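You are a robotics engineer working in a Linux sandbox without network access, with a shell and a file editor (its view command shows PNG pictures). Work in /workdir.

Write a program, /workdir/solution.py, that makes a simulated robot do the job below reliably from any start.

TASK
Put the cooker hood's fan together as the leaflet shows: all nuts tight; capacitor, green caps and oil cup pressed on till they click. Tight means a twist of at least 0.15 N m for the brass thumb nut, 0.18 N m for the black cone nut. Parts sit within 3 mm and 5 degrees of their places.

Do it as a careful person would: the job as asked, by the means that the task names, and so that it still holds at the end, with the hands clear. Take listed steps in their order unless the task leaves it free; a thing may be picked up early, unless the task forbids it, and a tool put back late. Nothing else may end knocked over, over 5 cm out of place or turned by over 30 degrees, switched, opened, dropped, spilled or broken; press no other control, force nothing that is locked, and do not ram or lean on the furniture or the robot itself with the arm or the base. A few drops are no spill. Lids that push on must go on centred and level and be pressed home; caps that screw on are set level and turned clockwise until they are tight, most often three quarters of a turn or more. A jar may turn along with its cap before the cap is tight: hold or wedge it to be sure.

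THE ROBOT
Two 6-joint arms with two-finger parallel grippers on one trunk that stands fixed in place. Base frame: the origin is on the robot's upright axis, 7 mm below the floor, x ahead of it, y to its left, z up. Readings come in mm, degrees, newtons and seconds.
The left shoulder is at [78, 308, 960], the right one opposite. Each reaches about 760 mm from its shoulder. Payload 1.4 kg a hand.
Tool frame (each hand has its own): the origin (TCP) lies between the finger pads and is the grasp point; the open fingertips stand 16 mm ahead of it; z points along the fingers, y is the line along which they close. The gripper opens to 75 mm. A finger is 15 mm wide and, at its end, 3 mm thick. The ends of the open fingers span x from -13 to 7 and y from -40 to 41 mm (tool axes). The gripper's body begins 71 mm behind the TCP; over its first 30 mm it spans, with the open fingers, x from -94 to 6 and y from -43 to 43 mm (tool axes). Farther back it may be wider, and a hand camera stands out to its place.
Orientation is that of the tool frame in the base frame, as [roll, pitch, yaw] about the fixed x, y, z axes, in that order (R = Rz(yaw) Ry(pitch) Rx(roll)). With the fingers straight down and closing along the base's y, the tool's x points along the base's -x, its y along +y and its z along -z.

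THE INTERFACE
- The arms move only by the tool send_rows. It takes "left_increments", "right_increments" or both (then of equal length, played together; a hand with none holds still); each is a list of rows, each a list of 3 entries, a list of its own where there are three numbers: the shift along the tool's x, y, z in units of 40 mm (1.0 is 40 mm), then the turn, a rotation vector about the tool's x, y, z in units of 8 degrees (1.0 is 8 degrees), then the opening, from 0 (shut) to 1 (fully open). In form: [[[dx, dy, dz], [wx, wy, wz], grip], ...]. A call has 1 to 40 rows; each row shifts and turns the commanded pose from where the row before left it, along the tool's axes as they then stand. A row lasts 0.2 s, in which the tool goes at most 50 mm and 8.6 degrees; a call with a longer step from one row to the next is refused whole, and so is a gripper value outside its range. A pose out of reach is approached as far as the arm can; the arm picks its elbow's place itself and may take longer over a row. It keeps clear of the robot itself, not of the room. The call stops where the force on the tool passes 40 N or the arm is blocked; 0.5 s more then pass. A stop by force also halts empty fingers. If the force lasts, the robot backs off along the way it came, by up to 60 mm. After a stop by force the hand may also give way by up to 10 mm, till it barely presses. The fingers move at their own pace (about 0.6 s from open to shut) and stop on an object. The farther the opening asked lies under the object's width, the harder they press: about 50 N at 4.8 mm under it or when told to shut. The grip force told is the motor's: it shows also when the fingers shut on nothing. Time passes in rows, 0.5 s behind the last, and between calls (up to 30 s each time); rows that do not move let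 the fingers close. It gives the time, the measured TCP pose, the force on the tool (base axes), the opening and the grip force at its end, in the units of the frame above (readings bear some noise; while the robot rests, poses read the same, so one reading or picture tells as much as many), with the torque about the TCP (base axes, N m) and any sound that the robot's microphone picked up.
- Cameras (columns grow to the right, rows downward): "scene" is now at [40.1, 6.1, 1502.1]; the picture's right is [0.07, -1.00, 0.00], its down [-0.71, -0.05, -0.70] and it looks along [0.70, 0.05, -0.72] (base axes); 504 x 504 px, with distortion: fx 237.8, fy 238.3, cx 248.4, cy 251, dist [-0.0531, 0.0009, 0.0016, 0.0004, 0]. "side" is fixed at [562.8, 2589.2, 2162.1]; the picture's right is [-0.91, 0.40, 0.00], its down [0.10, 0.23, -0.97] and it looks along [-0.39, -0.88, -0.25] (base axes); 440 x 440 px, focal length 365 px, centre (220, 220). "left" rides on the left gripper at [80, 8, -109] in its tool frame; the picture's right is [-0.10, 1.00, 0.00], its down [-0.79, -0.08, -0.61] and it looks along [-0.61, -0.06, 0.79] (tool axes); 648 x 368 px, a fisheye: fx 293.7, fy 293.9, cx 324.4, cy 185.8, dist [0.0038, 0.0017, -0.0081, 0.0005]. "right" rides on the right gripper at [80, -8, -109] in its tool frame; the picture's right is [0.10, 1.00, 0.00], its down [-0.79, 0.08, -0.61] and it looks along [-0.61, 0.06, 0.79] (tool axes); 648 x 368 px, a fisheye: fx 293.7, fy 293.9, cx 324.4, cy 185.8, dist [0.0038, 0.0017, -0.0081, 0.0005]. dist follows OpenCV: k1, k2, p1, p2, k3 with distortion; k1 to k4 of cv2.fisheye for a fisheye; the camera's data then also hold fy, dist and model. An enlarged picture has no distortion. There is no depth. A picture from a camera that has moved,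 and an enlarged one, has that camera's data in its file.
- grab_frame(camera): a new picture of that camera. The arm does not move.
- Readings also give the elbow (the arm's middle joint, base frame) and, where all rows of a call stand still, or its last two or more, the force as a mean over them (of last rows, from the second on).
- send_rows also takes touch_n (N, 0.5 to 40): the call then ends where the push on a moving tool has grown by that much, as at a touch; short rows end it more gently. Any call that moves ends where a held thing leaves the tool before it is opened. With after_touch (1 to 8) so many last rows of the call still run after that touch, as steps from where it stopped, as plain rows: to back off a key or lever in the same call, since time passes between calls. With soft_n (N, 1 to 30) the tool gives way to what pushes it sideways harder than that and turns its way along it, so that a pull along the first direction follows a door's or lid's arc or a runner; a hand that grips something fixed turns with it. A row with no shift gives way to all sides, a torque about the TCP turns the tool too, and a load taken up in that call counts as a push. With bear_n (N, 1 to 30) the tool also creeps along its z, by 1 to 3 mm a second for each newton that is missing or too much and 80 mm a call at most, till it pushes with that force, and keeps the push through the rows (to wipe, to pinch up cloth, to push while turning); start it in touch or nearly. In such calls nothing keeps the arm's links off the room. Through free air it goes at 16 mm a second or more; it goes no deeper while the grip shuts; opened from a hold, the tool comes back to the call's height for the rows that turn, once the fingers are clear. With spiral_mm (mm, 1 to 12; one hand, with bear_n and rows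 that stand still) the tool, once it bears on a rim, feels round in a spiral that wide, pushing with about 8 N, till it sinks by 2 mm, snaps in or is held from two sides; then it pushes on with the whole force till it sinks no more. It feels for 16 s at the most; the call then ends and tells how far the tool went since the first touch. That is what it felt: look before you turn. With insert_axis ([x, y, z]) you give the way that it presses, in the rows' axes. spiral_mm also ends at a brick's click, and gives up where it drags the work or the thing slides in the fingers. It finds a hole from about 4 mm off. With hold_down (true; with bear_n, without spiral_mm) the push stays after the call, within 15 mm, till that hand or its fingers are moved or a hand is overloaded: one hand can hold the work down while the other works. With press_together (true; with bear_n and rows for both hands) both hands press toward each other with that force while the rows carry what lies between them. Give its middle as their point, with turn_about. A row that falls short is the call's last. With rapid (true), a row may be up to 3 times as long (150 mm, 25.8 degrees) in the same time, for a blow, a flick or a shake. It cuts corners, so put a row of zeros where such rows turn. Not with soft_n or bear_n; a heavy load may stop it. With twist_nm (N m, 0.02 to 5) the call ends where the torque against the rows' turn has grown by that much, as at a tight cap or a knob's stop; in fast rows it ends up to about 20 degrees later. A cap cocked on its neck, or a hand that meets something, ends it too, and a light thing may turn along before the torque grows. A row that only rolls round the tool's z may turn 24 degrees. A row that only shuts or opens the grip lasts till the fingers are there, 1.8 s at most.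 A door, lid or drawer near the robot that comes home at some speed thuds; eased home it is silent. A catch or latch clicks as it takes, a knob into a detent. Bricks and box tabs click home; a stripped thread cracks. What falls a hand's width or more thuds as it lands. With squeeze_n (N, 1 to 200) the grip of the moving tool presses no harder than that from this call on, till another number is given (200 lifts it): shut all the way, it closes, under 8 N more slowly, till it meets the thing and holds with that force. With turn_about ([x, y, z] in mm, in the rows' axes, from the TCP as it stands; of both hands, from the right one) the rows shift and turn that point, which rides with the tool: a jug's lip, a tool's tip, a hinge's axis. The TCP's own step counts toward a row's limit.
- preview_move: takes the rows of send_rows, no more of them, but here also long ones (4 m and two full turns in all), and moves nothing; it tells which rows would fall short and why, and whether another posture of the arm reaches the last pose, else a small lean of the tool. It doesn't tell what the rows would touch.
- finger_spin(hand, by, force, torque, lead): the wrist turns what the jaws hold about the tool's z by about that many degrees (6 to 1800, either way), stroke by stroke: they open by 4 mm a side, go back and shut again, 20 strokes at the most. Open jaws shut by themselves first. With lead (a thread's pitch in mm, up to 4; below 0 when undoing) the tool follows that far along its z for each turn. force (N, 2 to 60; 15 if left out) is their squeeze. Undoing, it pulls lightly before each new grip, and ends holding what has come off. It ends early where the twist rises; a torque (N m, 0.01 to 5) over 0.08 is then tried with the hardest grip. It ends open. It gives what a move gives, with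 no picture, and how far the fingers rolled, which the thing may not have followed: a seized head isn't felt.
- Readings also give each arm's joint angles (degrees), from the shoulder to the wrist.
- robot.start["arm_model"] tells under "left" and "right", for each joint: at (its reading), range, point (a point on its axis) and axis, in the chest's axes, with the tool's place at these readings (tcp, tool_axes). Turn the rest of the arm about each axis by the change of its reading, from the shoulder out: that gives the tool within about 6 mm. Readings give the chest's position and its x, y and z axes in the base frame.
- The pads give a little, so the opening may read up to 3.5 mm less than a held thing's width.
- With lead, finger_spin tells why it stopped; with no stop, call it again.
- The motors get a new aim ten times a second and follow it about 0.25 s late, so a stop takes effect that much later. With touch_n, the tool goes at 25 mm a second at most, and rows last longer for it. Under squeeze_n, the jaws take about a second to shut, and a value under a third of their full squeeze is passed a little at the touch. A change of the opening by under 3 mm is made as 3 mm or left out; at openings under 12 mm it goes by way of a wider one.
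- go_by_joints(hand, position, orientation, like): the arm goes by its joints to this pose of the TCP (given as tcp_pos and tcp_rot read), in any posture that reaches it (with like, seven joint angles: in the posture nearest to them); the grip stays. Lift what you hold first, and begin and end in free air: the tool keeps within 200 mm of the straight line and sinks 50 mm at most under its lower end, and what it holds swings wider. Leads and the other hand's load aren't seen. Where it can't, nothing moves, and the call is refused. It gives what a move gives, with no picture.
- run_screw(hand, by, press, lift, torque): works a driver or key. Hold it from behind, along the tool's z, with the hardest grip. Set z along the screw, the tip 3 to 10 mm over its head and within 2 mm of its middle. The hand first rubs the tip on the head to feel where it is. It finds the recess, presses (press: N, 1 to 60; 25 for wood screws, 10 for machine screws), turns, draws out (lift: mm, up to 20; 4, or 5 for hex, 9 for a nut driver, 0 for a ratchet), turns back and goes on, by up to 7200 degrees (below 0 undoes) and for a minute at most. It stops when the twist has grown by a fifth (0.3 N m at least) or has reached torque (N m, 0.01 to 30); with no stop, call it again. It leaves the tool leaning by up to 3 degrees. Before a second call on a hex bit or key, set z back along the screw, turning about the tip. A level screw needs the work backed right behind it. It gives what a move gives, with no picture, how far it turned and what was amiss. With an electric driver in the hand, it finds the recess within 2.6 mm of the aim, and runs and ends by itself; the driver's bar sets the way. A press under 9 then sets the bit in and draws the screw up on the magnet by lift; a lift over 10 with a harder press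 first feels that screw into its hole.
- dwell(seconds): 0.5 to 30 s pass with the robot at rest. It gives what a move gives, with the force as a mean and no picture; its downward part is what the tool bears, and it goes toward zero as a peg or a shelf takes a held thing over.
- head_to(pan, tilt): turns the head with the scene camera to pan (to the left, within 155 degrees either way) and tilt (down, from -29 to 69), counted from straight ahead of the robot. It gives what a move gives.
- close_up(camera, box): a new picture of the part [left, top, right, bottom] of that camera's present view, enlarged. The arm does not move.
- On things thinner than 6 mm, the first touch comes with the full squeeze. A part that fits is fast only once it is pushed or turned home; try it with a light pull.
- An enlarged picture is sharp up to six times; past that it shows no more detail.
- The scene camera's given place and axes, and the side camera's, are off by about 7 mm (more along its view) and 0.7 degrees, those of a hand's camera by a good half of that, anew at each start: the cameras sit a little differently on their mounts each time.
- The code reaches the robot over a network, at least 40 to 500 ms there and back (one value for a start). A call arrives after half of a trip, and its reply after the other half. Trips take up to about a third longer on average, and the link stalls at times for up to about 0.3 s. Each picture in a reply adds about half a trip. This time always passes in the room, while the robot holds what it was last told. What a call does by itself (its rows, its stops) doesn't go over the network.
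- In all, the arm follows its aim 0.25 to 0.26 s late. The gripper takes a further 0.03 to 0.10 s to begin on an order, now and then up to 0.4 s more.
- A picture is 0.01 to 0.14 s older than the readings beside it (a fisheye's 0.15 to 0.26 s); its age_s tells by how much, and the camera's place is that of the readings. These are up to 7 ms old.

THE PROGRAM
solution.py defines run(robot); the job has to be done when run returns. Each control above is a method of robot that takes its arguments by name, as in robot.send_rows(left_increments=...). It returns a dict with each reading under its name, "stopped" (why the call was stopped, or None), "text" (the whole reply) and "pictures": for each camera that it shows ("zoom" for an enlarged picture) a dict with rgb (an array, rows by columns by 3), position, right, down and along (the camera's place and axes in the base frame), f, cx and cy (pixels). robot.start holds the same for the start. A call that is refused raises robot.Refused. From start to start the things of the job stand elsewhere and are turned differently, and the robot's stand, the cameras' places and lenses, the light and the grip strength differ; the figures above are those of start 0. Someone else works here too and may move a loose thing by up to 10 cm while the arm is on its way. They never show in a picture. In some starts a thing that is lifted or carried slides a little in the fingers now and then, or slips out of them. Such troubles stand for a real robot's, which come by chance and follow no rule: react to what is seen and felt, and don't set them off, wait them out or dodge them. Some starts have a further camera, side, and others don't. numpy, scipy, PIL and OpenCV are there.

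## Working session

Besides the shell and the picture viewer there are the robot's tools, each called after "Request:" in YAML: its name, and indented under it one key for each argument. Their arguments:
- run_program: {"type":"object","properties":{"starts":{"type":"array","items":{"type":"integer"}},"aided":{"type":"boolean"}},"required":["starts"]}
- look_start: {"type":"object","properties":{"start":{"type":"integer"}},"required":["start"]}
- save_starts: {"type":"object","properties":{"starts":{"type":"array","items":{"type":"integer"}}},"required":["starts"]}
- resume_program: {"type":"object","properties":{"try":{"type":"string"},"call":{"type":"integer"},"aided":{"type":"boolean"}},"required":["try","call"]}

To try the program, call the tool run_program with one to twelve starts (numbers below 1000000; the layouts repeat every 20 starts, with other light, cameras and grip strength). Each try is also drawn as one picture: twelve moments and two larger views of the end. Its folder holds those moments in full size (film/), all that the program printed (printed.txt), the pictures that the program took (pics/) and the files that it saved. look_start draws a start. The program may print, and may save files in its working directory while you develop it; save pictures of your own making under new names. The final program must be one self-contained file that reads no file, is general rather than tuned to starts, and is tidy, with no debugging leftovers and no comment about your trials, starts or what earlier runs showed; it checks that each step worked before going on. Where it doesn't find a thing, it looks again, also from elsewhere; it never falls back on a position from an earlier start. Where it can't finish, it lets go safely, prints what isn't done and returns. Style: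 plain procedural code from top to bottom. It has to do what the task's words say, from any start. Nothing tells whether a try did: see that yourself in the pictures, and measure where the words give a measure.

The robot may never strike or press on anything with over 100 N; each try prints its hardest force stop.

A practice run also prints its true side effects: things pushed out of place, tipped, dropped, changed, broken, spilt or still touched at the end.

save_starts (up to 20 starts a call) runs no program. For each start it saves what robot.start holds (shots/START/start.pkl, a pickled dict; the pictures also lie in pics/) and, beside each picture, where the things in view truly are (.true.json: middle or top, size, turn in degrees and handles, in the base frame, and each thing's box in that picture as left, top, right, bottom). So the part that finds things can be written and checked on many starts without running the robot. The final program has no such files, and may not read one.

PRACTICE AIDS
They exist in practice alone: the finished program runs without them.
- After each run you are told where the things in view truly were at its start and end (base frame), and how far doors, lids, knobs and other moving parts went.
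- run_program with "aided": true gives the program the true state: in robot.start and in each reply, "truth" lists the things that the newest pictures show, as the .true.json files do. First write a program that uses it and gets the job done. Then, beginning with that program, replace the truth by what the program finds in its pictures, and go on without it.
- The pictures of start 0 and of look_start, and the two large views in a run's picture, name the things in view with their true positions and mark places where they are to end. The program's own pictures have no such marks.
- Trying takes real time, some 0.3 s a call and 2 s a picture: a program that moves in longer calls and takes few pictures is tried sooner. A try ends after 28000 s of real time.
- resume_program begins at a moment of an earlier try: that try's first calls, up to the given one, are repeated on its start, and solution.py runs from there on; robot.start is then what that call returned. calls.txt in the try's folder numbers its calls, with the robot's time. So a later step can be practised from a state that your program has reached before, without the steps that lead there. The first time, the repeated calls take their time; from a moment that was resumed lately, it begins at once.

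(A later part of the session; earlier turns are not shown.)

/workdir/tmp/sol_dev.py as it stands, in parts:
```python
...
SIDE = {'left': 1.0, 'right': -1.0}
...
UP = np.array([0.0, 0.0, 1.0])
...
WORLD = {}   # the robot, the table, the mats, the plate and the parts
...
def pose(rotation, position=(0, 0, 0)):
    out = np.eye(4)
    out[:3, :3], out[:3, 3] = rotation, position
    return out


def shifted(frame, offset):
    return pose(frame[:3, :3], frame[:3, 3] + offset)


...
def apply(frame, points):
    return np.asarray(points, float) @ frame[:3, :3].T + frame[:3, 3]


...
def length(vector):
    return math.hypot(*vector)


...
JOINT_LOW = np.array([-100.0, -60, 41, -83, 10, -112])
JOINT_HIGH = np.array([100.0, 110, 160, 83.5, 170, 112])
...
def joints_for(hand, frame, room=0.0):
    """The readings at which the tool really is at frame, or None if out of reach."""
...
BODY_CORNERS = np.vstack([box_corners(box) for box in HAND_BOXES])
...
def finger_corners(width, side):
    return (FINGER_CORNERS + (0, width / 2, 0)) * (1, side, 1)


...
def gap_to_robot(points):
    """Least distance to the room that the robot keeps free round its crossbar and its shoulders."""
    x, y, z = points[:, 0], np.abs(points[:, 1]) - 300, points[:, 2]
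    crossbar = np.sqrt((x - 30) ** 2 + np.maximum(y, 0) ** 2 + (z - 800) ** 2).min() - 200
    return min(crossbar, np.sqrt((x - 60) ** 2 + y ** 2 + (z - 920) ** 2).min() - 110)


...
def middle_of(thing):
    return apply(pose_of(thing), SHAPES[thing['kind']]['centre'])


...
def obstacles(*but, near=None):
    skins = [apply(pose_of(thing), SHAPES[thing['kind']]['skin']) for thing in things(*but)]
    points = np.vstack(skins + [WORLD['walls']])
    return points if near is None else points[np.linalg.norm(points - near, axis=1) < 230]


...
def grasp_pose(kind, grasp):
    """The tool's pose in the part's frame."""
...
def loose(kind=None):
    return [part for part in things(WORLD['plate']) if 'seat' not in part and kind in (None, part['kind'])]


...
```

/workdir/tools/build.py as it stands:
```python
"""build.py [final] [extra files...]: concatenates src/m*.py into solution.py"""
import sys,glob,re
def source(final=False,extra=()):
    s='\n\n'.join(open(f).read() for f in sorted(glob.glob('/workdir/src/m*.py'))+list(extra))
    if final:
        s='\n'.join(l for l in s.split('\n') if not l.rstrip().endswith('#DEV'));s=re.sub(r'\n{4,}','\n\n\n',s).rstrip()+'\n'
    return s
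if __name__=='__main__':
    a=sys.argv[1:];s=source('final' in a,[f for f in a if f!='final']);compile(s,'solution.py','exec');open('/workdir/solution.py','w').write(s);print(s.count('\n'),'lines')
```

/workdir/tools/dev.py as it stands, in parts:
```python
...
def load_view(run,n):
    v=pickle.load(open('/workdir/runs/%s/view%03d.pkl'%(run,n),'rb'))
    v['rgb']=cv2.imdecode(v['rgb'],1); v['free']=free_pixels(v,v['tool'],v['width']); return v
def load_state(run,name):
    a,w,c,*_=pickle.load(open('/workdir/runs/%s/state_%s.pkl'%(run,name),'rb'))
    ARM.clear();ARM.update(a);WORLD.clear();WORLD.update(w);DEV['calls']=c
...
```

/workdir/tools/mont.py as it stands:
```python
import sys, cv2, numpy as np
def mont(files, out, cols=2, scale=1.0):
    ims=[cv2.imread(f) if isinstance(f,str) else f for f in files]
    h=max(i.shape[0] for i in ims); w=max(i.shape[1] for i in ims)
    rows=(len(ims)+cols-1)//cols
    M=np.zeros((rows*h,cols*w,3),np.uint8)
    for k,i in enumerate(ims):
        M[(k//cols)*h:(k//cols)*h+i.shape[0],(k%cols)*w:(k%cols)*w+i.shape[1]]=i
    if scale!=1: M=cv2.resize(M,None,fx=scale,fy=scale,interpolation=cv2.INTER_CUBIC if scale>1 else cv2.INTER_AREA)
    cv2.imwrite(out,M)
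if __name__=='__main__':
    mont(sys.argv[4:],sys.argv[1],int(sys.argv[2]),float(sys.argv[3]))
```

View /tmp/m.jpg

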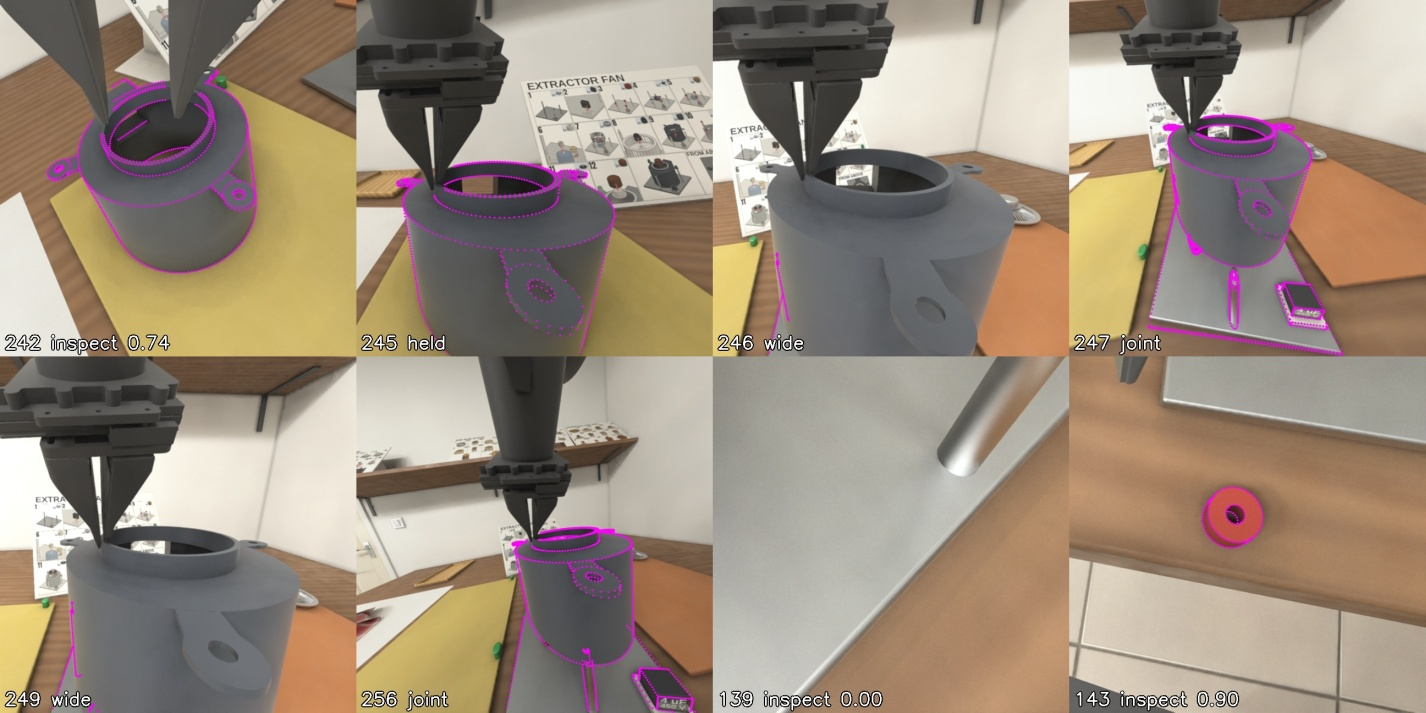

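```bash
cd /workdir; cd tools; cat > /tmp/t.py <<'EOF'
from dev import *
load_state('038_start137','10')
for n in (245,246,247,249,251,256):v=load_view('038_start137',n);print(n,v['focal'],v['centre'],v['rgb'].shape)
load_state('038_start138','2')
part=min(loose('rubber mount'),key=lambda p:length(middle_of(p)[:2]-(237,305)));print(part['pose'][:3,3],WORLD['table'])
frame=pose(np.eye(3),part['pose'][:3,3]);points=obstacles(part)
for hand in SIDE:
  for tilt in (-48,-36,-24,-12,0,12,24,36,48):
    s=''
    for az in range(0,360,15):
        t=frame@grasp_pose('rubber mount',(az,tilt,0));tools=[shifted(t,e*UP) for e in (0,12,28)]
        q=[joints_for(hand,t,-99) for t in tools]
        if any(x is None for x in q):s+='   .';continue
        r=np.min([np.minimum(x-JOINT_LOW,JOINT_HIGH-x) for x in q],axis=0)
        if r.min()<1:s+='   '+'abcdef'[r.argmin()];continue
        s+='%4.0f'%min(gap_to_robot(apply(t,np.vstack([BODY_CORNERS, finger_corners(32, 1), finger_corners(32, -1)]))) for t in tools)
    print('%5s %3d'%(hand,tilt),s)
EOF
PYTHONPATH=.:$PYTHONPATH python3 /tmp/t.py
```

```text
245 284.9 [498.  328.5] (648, 648, 3)
246 340.9 [470.5 351.2] (648, 648, 3)
247 197.2 [422.2 422.2] (648, 648, 3)
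249 315.0 [453.7 328.3] (648, 648, 3)
251 290.5 [490.6 328.4] (648, 648, 3)
256 151.1 [323.3 323.3] (648, 648, 3)
[237.32 302.51 746.22] 746.1758029704118
 left -48   -1  -5  -9 -11 -13 -13 -29 -43 -58   c   c   c   .   d   c   c-117 -74 -37 -22 -13 -12  -9  -6
 left -36   -1  -5  -9 -11 -12 -19 -31 -42 -62   c   c   .   .   .   c   c-104 -73 -38 -25 -12 -11  -9  -6
 left -24  -11 -14 -16 -14 -14 -24 -33 -39   c   c   c   f   f   f   c   c   c -69 -38 -28 -18 -13 -16 -15
 left -12  -42 -45 -43 -38 -28 -30 -34 -38   c   c   f   f   f   f   f   c   c -64 -37 -31 -25 -33 -42 -45
 left   0  -76 -78 -73 -63 -47 -35 -35 -38   c   f   f   f   f   f   f   f   c -58 -35 -35 -33 -52 -68 -77
 left  12 -108-109-103 -89 -68 -40 -35 -36   f   f   f   f   f   f   f   f   f -49 -34 -39 -41 -65 -92-108
 left  24    c   c   c   c   c -51 -36   f   f   f   f   f   f   f   f   f   f   f -32 -42   c   c   c   c
 left  36    c   c   c   c   c -58   f   f   f   f   f   f   f   f   f   f   f   f   f -44   c   c   c   c
 left  48    .   d   c   c   c   f   f   f   f   f   f   f   f   f   f   f   f   f   f   f   c   c   c   c
right -48    .   .   .   .   .   .   .   .   .   .   .   .   .   .   f   f   f   f   f   f   f   .   .   .
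right -36    .   .   .   .   .   .   .   .   .   .   .   .   .   .   f   f   f   f   f   f   f   .   .   .
right -24    .   .   .   .   .   .   .   .   .   .   .   .   .   .   c   f   f   f   f   f   .   .   .   .
right -12    .   .   .   .   .   .   .   .   .   .   .   .   .   .   .   .   .   .   .   .   .   .   .   .
right   0    .   .   .   .   .   .   .   .   .   .   .   .   .   .   .   .   .   .   .   .   .   .   .   .
right  12    .   .   .   .   .   .   .   .   .   .   .   .   .   .   .   .   .   .   .   .   .   .   .   .
right  24    .   .   .   .   .   .   .   .   .   .   .   .   .   .   .   .   .   .   .   .   .   .   .   .
right  36    .   .   .   c   c -58   c   .   .   .   .   .   .   .   .   .   .   .   .   .   .   .   .   .
right  48    .   .-157-133-101 -60 -38 -25   c   .   .   .   .   .   .   .   .   .   .   .   .   .   .   .
```

```bash
cd /workdir && grep -l -i -E "preview|own body|robot itself" runs/*/log.txt runs/*/printed.txt 2>/dev/null | head; ls tmp tools | tr '\n' ' '
```

```text
runs/035_start100/log.txt
runs/035_start105/log.txt
runs/036_start100/log.txt
```

View /workdir/runs/038_start138/film.png

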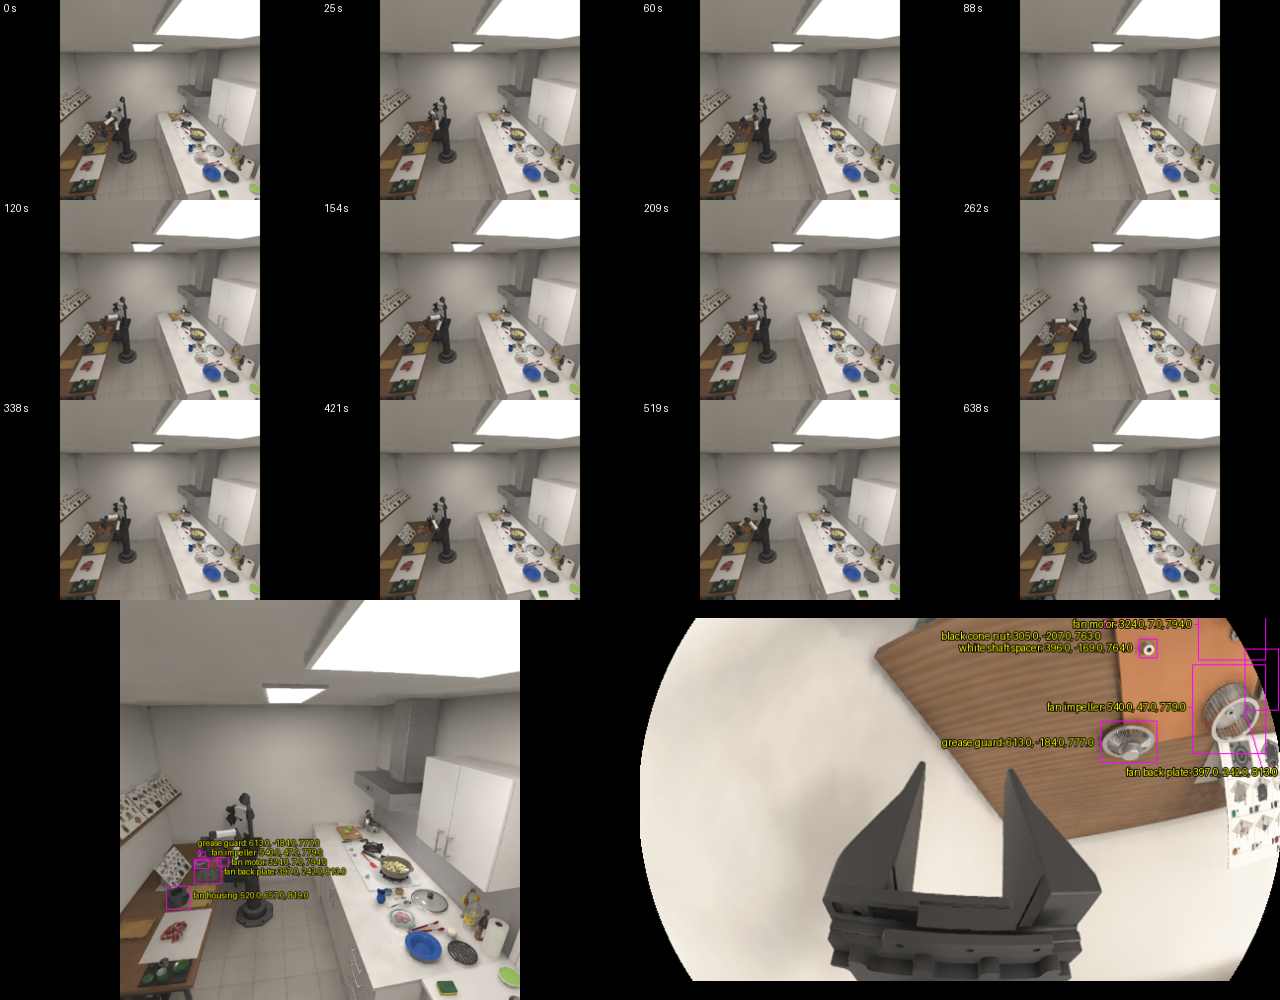

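```bash
cd /workdir && wc -l src/*.py && cat tmp/dv.py && cat tools/ed.py && cat tools/build.py && cat tools/lg.sh
```

```text
    82 src/base0.py
    81 src/exp0.py
    29 src/m0_head.py
   192 src/m1_geometry.py
   105 src/m2_shapes.py
   209 src/m3_arm.py
   172 src/m4_paths.py
   285 src/m5_vision.py
   146 src/m6_calibrate.py
   291 src/m7_find.py
   382 src/m8_handle.py
   345 src/m8b_seat.py
    72 src/m8c_screw.py
   129 src/m8d_plate.py
   159 src/m9_run.py
   118 src/vis0.py
  2797 total
def save_state(name):
    note('STATE',name,'cpu',time.process_time())
    pickle.dump((ARM,{k:v for k,v in WORLD.items() if k!='robot'},DEV['calls'],DEV['n']),open('state_%s.pkl'%name,'wb'))
def resume(robot,run,name):
    a,w,c,n=pickle.load(open('/workdir/runs/%s/state_%s.pkl'%(run,name),'rb'));ARM.update(a);WORLD.update(w);WORLD['robot']=robot;DEV['calls']=0;DEV['n']=n
def stages(first,last):
    todo=[(k,pl) for k,(places,_,_) in STEPS.items() for pl in places]
    for i in range(first,last+1):
        note('==== STEP',i,todo[i][0]);mount(*todo[i]);save_state(str(i))
def guarded(f):
    try:f()
    except Exception:_note(traceback.format_exc());print('FAILED',traceback.format_exc()[-150:])
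_note=note
def note(*w):
    _note(*w)
    if w and w[0]=='==== STEP':DEV['step_at']=DEV['calls']
    if DEV.get('calls',0)-DEV.get('step_at',100)>DEV.get('limit',300) or DEV.get('calls',0)>1800:raise Exception('dev limit')
_run=run
def run(robot):guarded(lambda:_run(robot))
def sub(f,a,b,n=1):
    p='/workdir/src/'+f+('' if f.endswith('.py') else '.py');s=open(p).read()
    assert s.count(a)>=1 and (n==0 or s.count(a)==n),(f,a,s.count(a))
    open(p,'w').write(s.replace(a,b))
def func(f,name,new):
    """replace a whole top-level function"""
    import re
    p='/workdir/src/'+f+('' if f.endswith('.py') else '.py');s=open(p).read()
    m=re.search(r'^def %s\(.*?(?=^\S|\Z)'%name,s,re.S|re.M);assert m,name
    tail='\n\n\n' if m.end()<len(s) else '\n'
    open(p,'w').write(s[:m.start()]+(new.strip('\n')+tail if new else '')+s[m.end():])
"""build.py [final] [extra files...]: concatenates src/m*.py into solution.py"""
import sys,glob,re
def source(final=False,extra=()):
    s='\n\n'.join(open(f).read() for f in sorted(glob.glob('/workdir/src/m*.py'))+list(extra))
    if final:
        s='\n'.join(l for l in s.split('\n') if not l.rstrip().endswith('#DEV'));s=re.sub(r'\n{4,}','\n\n\n',s).rstrip()+'\n'
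    return s
if __name__=='__main__':
    a=sys.argv[1:];s=source('final' in a,[f for f in a if f!='final']);compile(s,'solution.py','exec');open('/workdir/solution.py','w').write(s);print(s.count('\n'),'lines')
# lg.sh RUN [from_call] : condensed log
grep -E '^ *[0-9]+ +[0-9]+ ' /workdir/runs/$1/log.txt | grep -v -E " (sight (left|right|part)|candidate|assembly|load|misfit|at grasp|spot plate|nudge|calibrated|table|residual|label) " | grep -v -E "REPLY [a-z]+ ..stops so far[^']*'.$" | awk -v f=${2:-0} -v t=${3:-99999} '($2+0>=f && $2+0<=t)' | sed -E 's/np\.float64\(([0-9]+)\.[0-9]*\)/\1/g; s/ +/ /g; s/\[ /[/g; s/^ ?[0-9]+ //' | cut -c1-170
```

```bash
cd /workdir && cat src/m0_head.py src/m1_geometry.py src/m2_shapes.py
```

```text
"""Puts the cooker hood's fan together as its leaflet shows.

The arms calibrate themselves on the back plate, find the parts with the hand
cameras and pull the plate within reach. Then each part is stood upright if need
be, picked, lined up by eye, seated, pressed or screwed home, and checked.

Lengths are in mm, angles in degrees, poses are 4 x 4 matrices in the base frame.
"""
import contextlib
import heapq
import itertools
import math
import pickle, time, traceback  #DEV

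import cv2
import numpy as np

cv2.setNumThreads(1)  #DEV
np.set_printoptions(precision=2, suppress=True, linewidth=220)  #DEV
SIDE = {'left': 1.0, 'right': -1.0}
OTHER = {'left': 'right', 'right': 'left'}
UP = np.array([0.0, 0.0, 1.0])

ARM = {}     # for each hand: its readings, command, calibration and load
WORLD = {}   # the robot, the table, the mats, the plate and the parts
DEV = {'n': 0, 'log': None, 'save': True}  #DEV
def note(*words):  #DEV
    DEV['log'] = DEV['log'] or open('log.txt', 'w')  #DEV
    print('%4.0f %4d' % (WORLD.get('clock', 0), DEV.get('calls', 0)), *[round(float(w), 2) if isinstance(w, (float, np.floating)) else w for w in words], file=DEV['log'], flush=True)  #DEV
# ---------------------------------------------------------------- geometry

def rot_x(angle):
    c, s = math.cos(math.radians(angle)), math.sin(math.radians(angle))
    return np.array([[1, 0, 0], [0, c, -s], [0, s, c]])


def rot_y(angle):
    c, s = math.cos(math.radians(angle)), math.sin(math.radians(angle))
    return np.array([[c, 0, s], [0, 1, 0], [-s, 0, c]])


def rot_z(angle):
    c, s = math.cos(math.radians(angle)), math.sin(math.radians(angle))
    return np.array([[c, -s, 0], [s, c, 0], [0, 0, 1]])


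def pose(rotation, position=(0, 0, 0)):
    out = np.eye(4)
    out[:3, :3], out[:3, 3] = rotation, position
    return out


def shifted(frame, offset):
    return pose(frame[:3, :3], frame[:3, 3] + offset)


def turned_about(frame, point, rotation):
    return pose(rotation, point - rotation @ point) @ frame


def apply(frame, points):
    return np.asarray(points, float) @ frame[:3, :3].T + frame[:3, 3]


def invert(frame):
    return pose(frame[:3, :3].T, -frame[:3, :3].T @ frame[:3, 3])


def rotation_of(vector):
    return cv2.Rodrigues(np.radians(np.asarray(vector, float)))[0]


def vector_of(rotation):
    return np.degrees(cv2.Rodrigues(rotation)[0].ravel())


def offset_pose(six):
    return pose(rotation_of(six[3:]), six[:3])


def difference(goal, frame):
    """The shift and the turn, in base axes, that take frame to goal."""
    return np.r_[goal[:3, 3] - frame[:3, 3], vector_of(goal[:3, :3] @ frame[:3, :3].T)]


def length(vector):
    return math.hypot(*vector)


def unit(vector):
    return np.asarray(vector, float) / max(length(vector), 1e-9)


def heading(vector):
    return math.degrees(math.atan2(vector[1], vector[0]))


def angle_between(a, b):
    return math.degrees(math.acos(max(-1.0, min(1.0, unit(a) @ unit(b)))))


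def swing(a, b):
    """The shortest rotation that takes direction a to direction b."""
    return rotation_of(unit(np.cross(a, b)) * angle_between(a, b))


def tilt_of(frame):
    return angle_between(frame[:3, 2], UP)


def spread(*sigmas):
    """Covariance of a pose from the sigmas of its shift and turn."""
    return np.diag(np.square(sigmas, dtype=float))


# -------------------------------------------------------------- kinematics

JOINT_LOW = np.array([-100.0, -60, 41, -83, 10, -112])
JOINT_HIGH = np.array([100.0, 110, 160, 83.5, 170, 112])
FINGERS_DOWN = np.diag([-1.0, 1.0, -1.0])
WRIST_TO_TCP = np.array([44.0, 0.0, 166.3])
CAMERA_MOUNT = {'left': pose(rot_z(95.585) @ rot_x(-37.728), [80.65, 6.7, -110.1]),
                'right': pose(rot_z(84.376) @ rot_x(-37.735), [79.27, -7.57, -110.3])}

# A calibration has four rows: the joints' zeros, their sag under the arm's weight,
# the error of the camera's mount and the error of the shoulder's place.
CALIBRATION_GUESS = np.array([[0, 0.4, 0.3, -1.4, 0, 0], [0, 0.3, 0, 0.3, -0.43, 0], [0] * 6, [0, 0, 0, 0, -1, 0]])
CALIBRATION_SIGMA = np.array([[1.2, 1.2, 1.2, 2.5, 2.5, 2.5], [0.3] * 6,
                              [3, 3, 10, 0.3, 0.3, 0.3], [6, 6, 6, 0.8, 0.8, 0.8]])


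def shoulder(hand):
    return np.array([60.0, 300.0 * SIDE[hand], 960.0])


def forward(hand, q):
    """The tool's pose as the robot reckons it from these joint angles."""
    side = SIDE[hand]
    wrist = rot_y(q[1] + q[2] + q[3] - 180)
    tool = wrist @ rot_x(side * (q[4] - 90)) @ rot_z(side * q[5]) @ FINGERS_DOWN
    place = (rot_y(q[1])[:, 2] * 264 + rot_y(q[1] + q[2] - 90) @ (245, 0, 60)
             - wrist[:, 2] * 74 + tool @ WRIST_TO_TCP + (20, 0, 0))
    slew = rot_z(-side * q[0])
    return pose(slew @ tool, slew @ place + shoulder(hand))


def inverse(hand, frame):
    """The inverse of forward, or None where the arm is too short."""
    side = SIDE[hand]
    wrist = frame[:3, 3] - frame[:3, :3] @ WRIST_TO_TCP - shoulder(hand)
    slew = heading(wrist)
    m = rot_z(-slew) @ frame[:3, :3] @ FINGERS_DOWN
    pitch = math.atan2(m[0, 2], m[2, 2])
    out = length(wrist[:2]) + 74 * math.sin(pitch) - 20
    high = wrist[2] + 74 * math.cos(pitch)
    forearm = math.hypot(245, 60)
    cosine = (out ** 2 + high ** 2 - 264 ** 2 - forearm ** 2) / (2 * 264 * forearm)
    if abs(cosine) > 1:
        return None
    elbow = math.acos(cosine)
    upper = math.atan2(out, high) - math.atan2(forearm * math.sin(elbow), 264 + forearm * cosine)
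    lower = elbow + math.atan2(60, 245)
    roll = math.atan2(-m[1, 2], math.hypot(m[1, 0], m[1, 1]))
    angles = np.degrees([0, upper, lower, pitch + math.pi - upper - lower,
                         math.pi / 2 + side * roll, side * math.atan2(m[1, 0], m[1, 1])])
    angles[0] = -side * slew
    return angles


def weight_on(q):
    """How hard the arm's own weight loads each joint, in rough units."""
    pitch, roll = math.radians(q[1] + q[2] + q[3] - 180), math.radians(q[4] - 90)
    upper, lower = math.sin(math.radians(q[1])), math.sin(math.radians(q[1] + q[2] - 13.76))
    wrist = -math.sin(pitch) * math.cos(roll)
    return np.array([0, upper + 0.6 * lower + 0.15 * wrist, lower + 0.25 * wrist, wrist,
                     math.sin(roll) * math.cos(pitch), 0])


def shoulder_error(hand, calibration):
    error = calibration[3]
    return shifted(turned_about(np.eye(4), shoulder(hand), rotation_of(error[3:])), error[:3])


def true_tool(hand, calibration, q):
    """Where the tool really is when the joints read q."""
    angles = q + calibration[0] + calibration[1] * weight_on(q)
    return shoulder_error(hand, calibration) @ forward(hand, angles)


def camera_mount(hand, calibration):
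    return CAMERA_MOUNT[hand] @ offset_pose(calibration[2])


def tool_at(hand, q):
    return true_tool(hand, ARM[hand]['calibration'], q)


def tool_now(hand):
    return tool_at(hand, ARM[hand]['q'])


def joints_for(hand, frame, room=0.0):
    """The readings at which the tool really is at frame, or None if out of reach."""
    calibration = ARM[hand]['calibration']
    q = inverse(hand, invert(shoulder_error(hand, calibration)) @ frame)
    if q is None:
        return None
    q = q - calibration[0]
    q = q - calibration[1] * weight_on(q)
    return q if room_in_joints(q) >= room else None


def room_in_joints(q):
    return min((q - JOINT_LOW).min(), (JOINT_HIGH - q).min())


def jacobian(hand, q, point):
    """Shift and turn, per degree of each joint, of a point given in the tool's frame."""
    frames = [forward(hand, q + step) @ pose(np.eye(3), point)
              for step in np.vstack([np.zeros(6), 0.05 * np.eye(6)])]
    return np.array([difference(frame, frames[0]) for frame in frames[1:]]).T / 0.05
# ------------------------------------------------------------------ shapes

def circle(radius, step):
    count = max(8, int(2 * math.pi * radius / step))
    angles = (np.arange(count) + 0.37) * 2 * math.pi / count
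    return np.c_[np.cos(angles), np.sin(angles), np.zeros(count)]


def spaced(a, b, step):
    a, b = np.array(a, float), np.array(b, float)
    count = max(1, round(length(b - a) / step))
    return a + ((np.arange(count) + 0.5) / count)[:, None] * (b - a)


def box_corners(box):
    return np.array(list(itertools.product(*zip(*box))))


def make_shape(lathes, blocks=(), step=1.0):
    """A solid of turned pieces (centre, profile of radius and height) and blocks (low, high, yaw).

    It holds its creases and walls, which cameras see, and a skin of points for the
    hands to keep clear of.
    """
    cones, creases, tangents, walls, skin = [], [], [], [], []
    for (x, y), profile in lathes:
        profile = np.array(profile, float)
        for i, (radius, z) in enumerate(profile):
            ends = i in (0, len(profile) - 1)
            sharp = ends or angle_between(profile[i] - profile[i - 1], profile[i + 1] - profile[i]) > 32
            if radius and sharp and not (i and np.array_equal(profile[i], profile[0])):
                ring = circle(radius, min(step, radius / 2.5))
                creases.append(ring * radius + (x, y, z))
                tangents.append(np.cross(UP, ring) * 2 * math.pi * radius / len(ring))
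            skin.append(circle(radius, step + 3) * radius + (x, y, z))
        for a, b in zip(profile, profile[1:]):
            cones.append((x, y, *a, *b))
            skin += [circle(r, 2 * step + 4) * r + (x, y, z) for r, z in spaced(a, b, 2 * step + 4)]
            if a[1] != b[1]:
                levels = spaced(a, b, step)
                walls += [(x, y, r, z, (b[0] - a[0]) / (b[1] - a[1]), abs(b[1] - a[1]) / len(levels))
                          for r, z in levels]
    blocks = [(np.array(low), np.array(high), rot_z(yaw)) for low, high, yaw in blocks]
    for low, high, turn in blocks:
        for a, b in itertools.combinations(box_corners((low, high)), 2):
            if np.count_nonzero(a - b) == 1:
                line = spaced(a, b, step) @ turn.T
                beside = line[:, None] + box_corners(0.05 * np.outer((-1, 1), a == b)) @ turn.T
                filled = np.any([((lo < beside @ r) & (beside @ r < hi)).all(axis=2) for lo, hi, r in blocks], axis=0)
                creases.append(line[filled.sum(axis=1) % 4 > 0])
                tangents.append(np.tile(turn @ (b - a) / len(line), (len(creases[-1]), 1)))
                skin.append(np.vstack([a, b, spaced(a, b, step + 3)]) @ turn.T)
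    skin = np.vstack(skin)
    centre = np.array([0, 0, skin[:, 2].max() / 2])
    return {'cones': np.reshape(cones, (-1, 6)), 'walls': np.reshape(walls, (-1, 6)), 'blocks': blocks,
            'creases': np.vstack(creases), 'tangents': np.vstack(tangents), 'skin': skin,
            'centre': centre, 'height': skin[:, 2].max(), 'girth': np.hypot(*skin.T[:2]).max(),
            'size': np.linalg.norm(skin - centre, axis=1).max()}


def tube(inner, outer, bottom, top):
    return [(inner, bottom), (outer, bottom), (outer, top), (inner, top), (inner, bottom)]


AXIS = (0.0, 0.0)
STUD_ANGLES, POST_ANGLES = (90, 210, 330), (20, 160, 270)
STUDS = [tuple(62 * rot_z(angle)[:2, 0]) for angle in STUD_ANGLES]
POSTS = [tuple(100 * rot_z(angle)[:2, 0]) for angle in POST_ANGLES]
PLATE_SLAB = np.array([115.55, 110.6, 11.4])
MAT_HEIGHT = 10.0

SHAPES = {
    'plate': make_shape(
        [(post, [(4.95, 12), (4.95, 117.7), (2.9, 117.7), (2.9, 130.6), (2, 131.6), (0, 131.6)]) for post in POSTS]
        + [(stud, [(2.65, 12), (2.65, 36.6), (1.9, 37.6), (0, 37.6)]) for stud in STUDS],
        [((-115.55, -110.6, 4.8), PLATE_SLAB, 0),
         ((69.4, -98.5, 12.6), (110, -94.45, 22.5), 0), ((69.4, -75.55, 12.6), (110, -71.5, 22.5), 0),
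         ((69.4, -98.5, 12.6), (73.35, -71.5, 22.5), 0), ((106.05, -98.5, 12.6), (110, -71.5, 22.5), 0)], 3.5),
    'capacitor': make_shape([], [((-16, -9, 0), (16, 9, 34), 0)], 1.5),
    'rubber mount': make_shape([(AXIS, tube(3.5, 10, 0, 12))]),
    'motor': make_shape(
        [(AXIS, [(0, 0), (26, 0), (26, 31), (4, 31), (4, 65), (3, 65), (3, 72), (2, 73), (0, 73)])]
        + [(stud, tube(3.8, 11, 0, 4)) for stud in STUDS],
        [((15, -9, 0), (56, 9, 4), angle) for angle in STUD_ANGLES], 2),
    'thumb nut': make_shape(
        [(AXIS, [(3.35, 0), (7, 0), (7, 7), (11.1, 7), (11.1, 17.3), (10.6, 18), (3.35, 18), (3.35, 0)])]),
    'spacer': make_shape([(AXIS, tube(4.4, 9, 0, 12))]),
    'impeller': make_shape(
        [(AXIS, [(4.4, 0), (64, 0), (64, 3), (12, 3), (12, 18), (4.4, 18), (4.4, 0)]),
         (AXIS, [(64, 3), (64, 42), (54, 42)])], step=2.5),
    'cone nut': make_shape(
        [(AXIS, [(0, 14), (4, 14), (4, 0), (13.95, 0.5), (13.95, 14.9)]),
         (AXIS, [(13.85, 14.9), (10.35, 23.7), (9.55, 24.8), (3.25, 29.6), (2.25, 30), (0, 30)])]),
    'housing': make_shape(
        [(AXIS, [(78, 104), (78, 0), (81, 0), (81, 108), (53, 108), (53, 122), (50, 122), (50, 105)])]
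        + [(post, tube(3.9, 11.1, 105, 108)) for post in POSTS],
        [((-27.9, 75, 61), (27.9, 114.3, 104.4), 0)]
        + [((80, -9, 105.2), (93, 9, 107.4), angle) for angle in POST_ANGLES], 3),
    'green cap': make_shape([(AXIS, [(0, 12), (3.4, 12), (3.4, 0), (8, 0), (8, 16), (6, 18), (0, 18)])]),
    'grease guard': make_shape(
        [(AXIS, [(47.5, 0), (48.5, 8.5), (55, 8.5), (55, 11.5), (44.8, 11.5), (24.5, 23.9), (24.5, 27.5),
                 (17.9, 27.5), (17.9, 40.9), (17.5, 42), (0, 42)])], step=2.5),
    'oil cup': make_shape(
        [(AXIS, [(0, 26), (18.5, 26), (18.5, 0), (23, 0), (23, 26), (20, 29), (0, 29)])], step=1.5),
}
```

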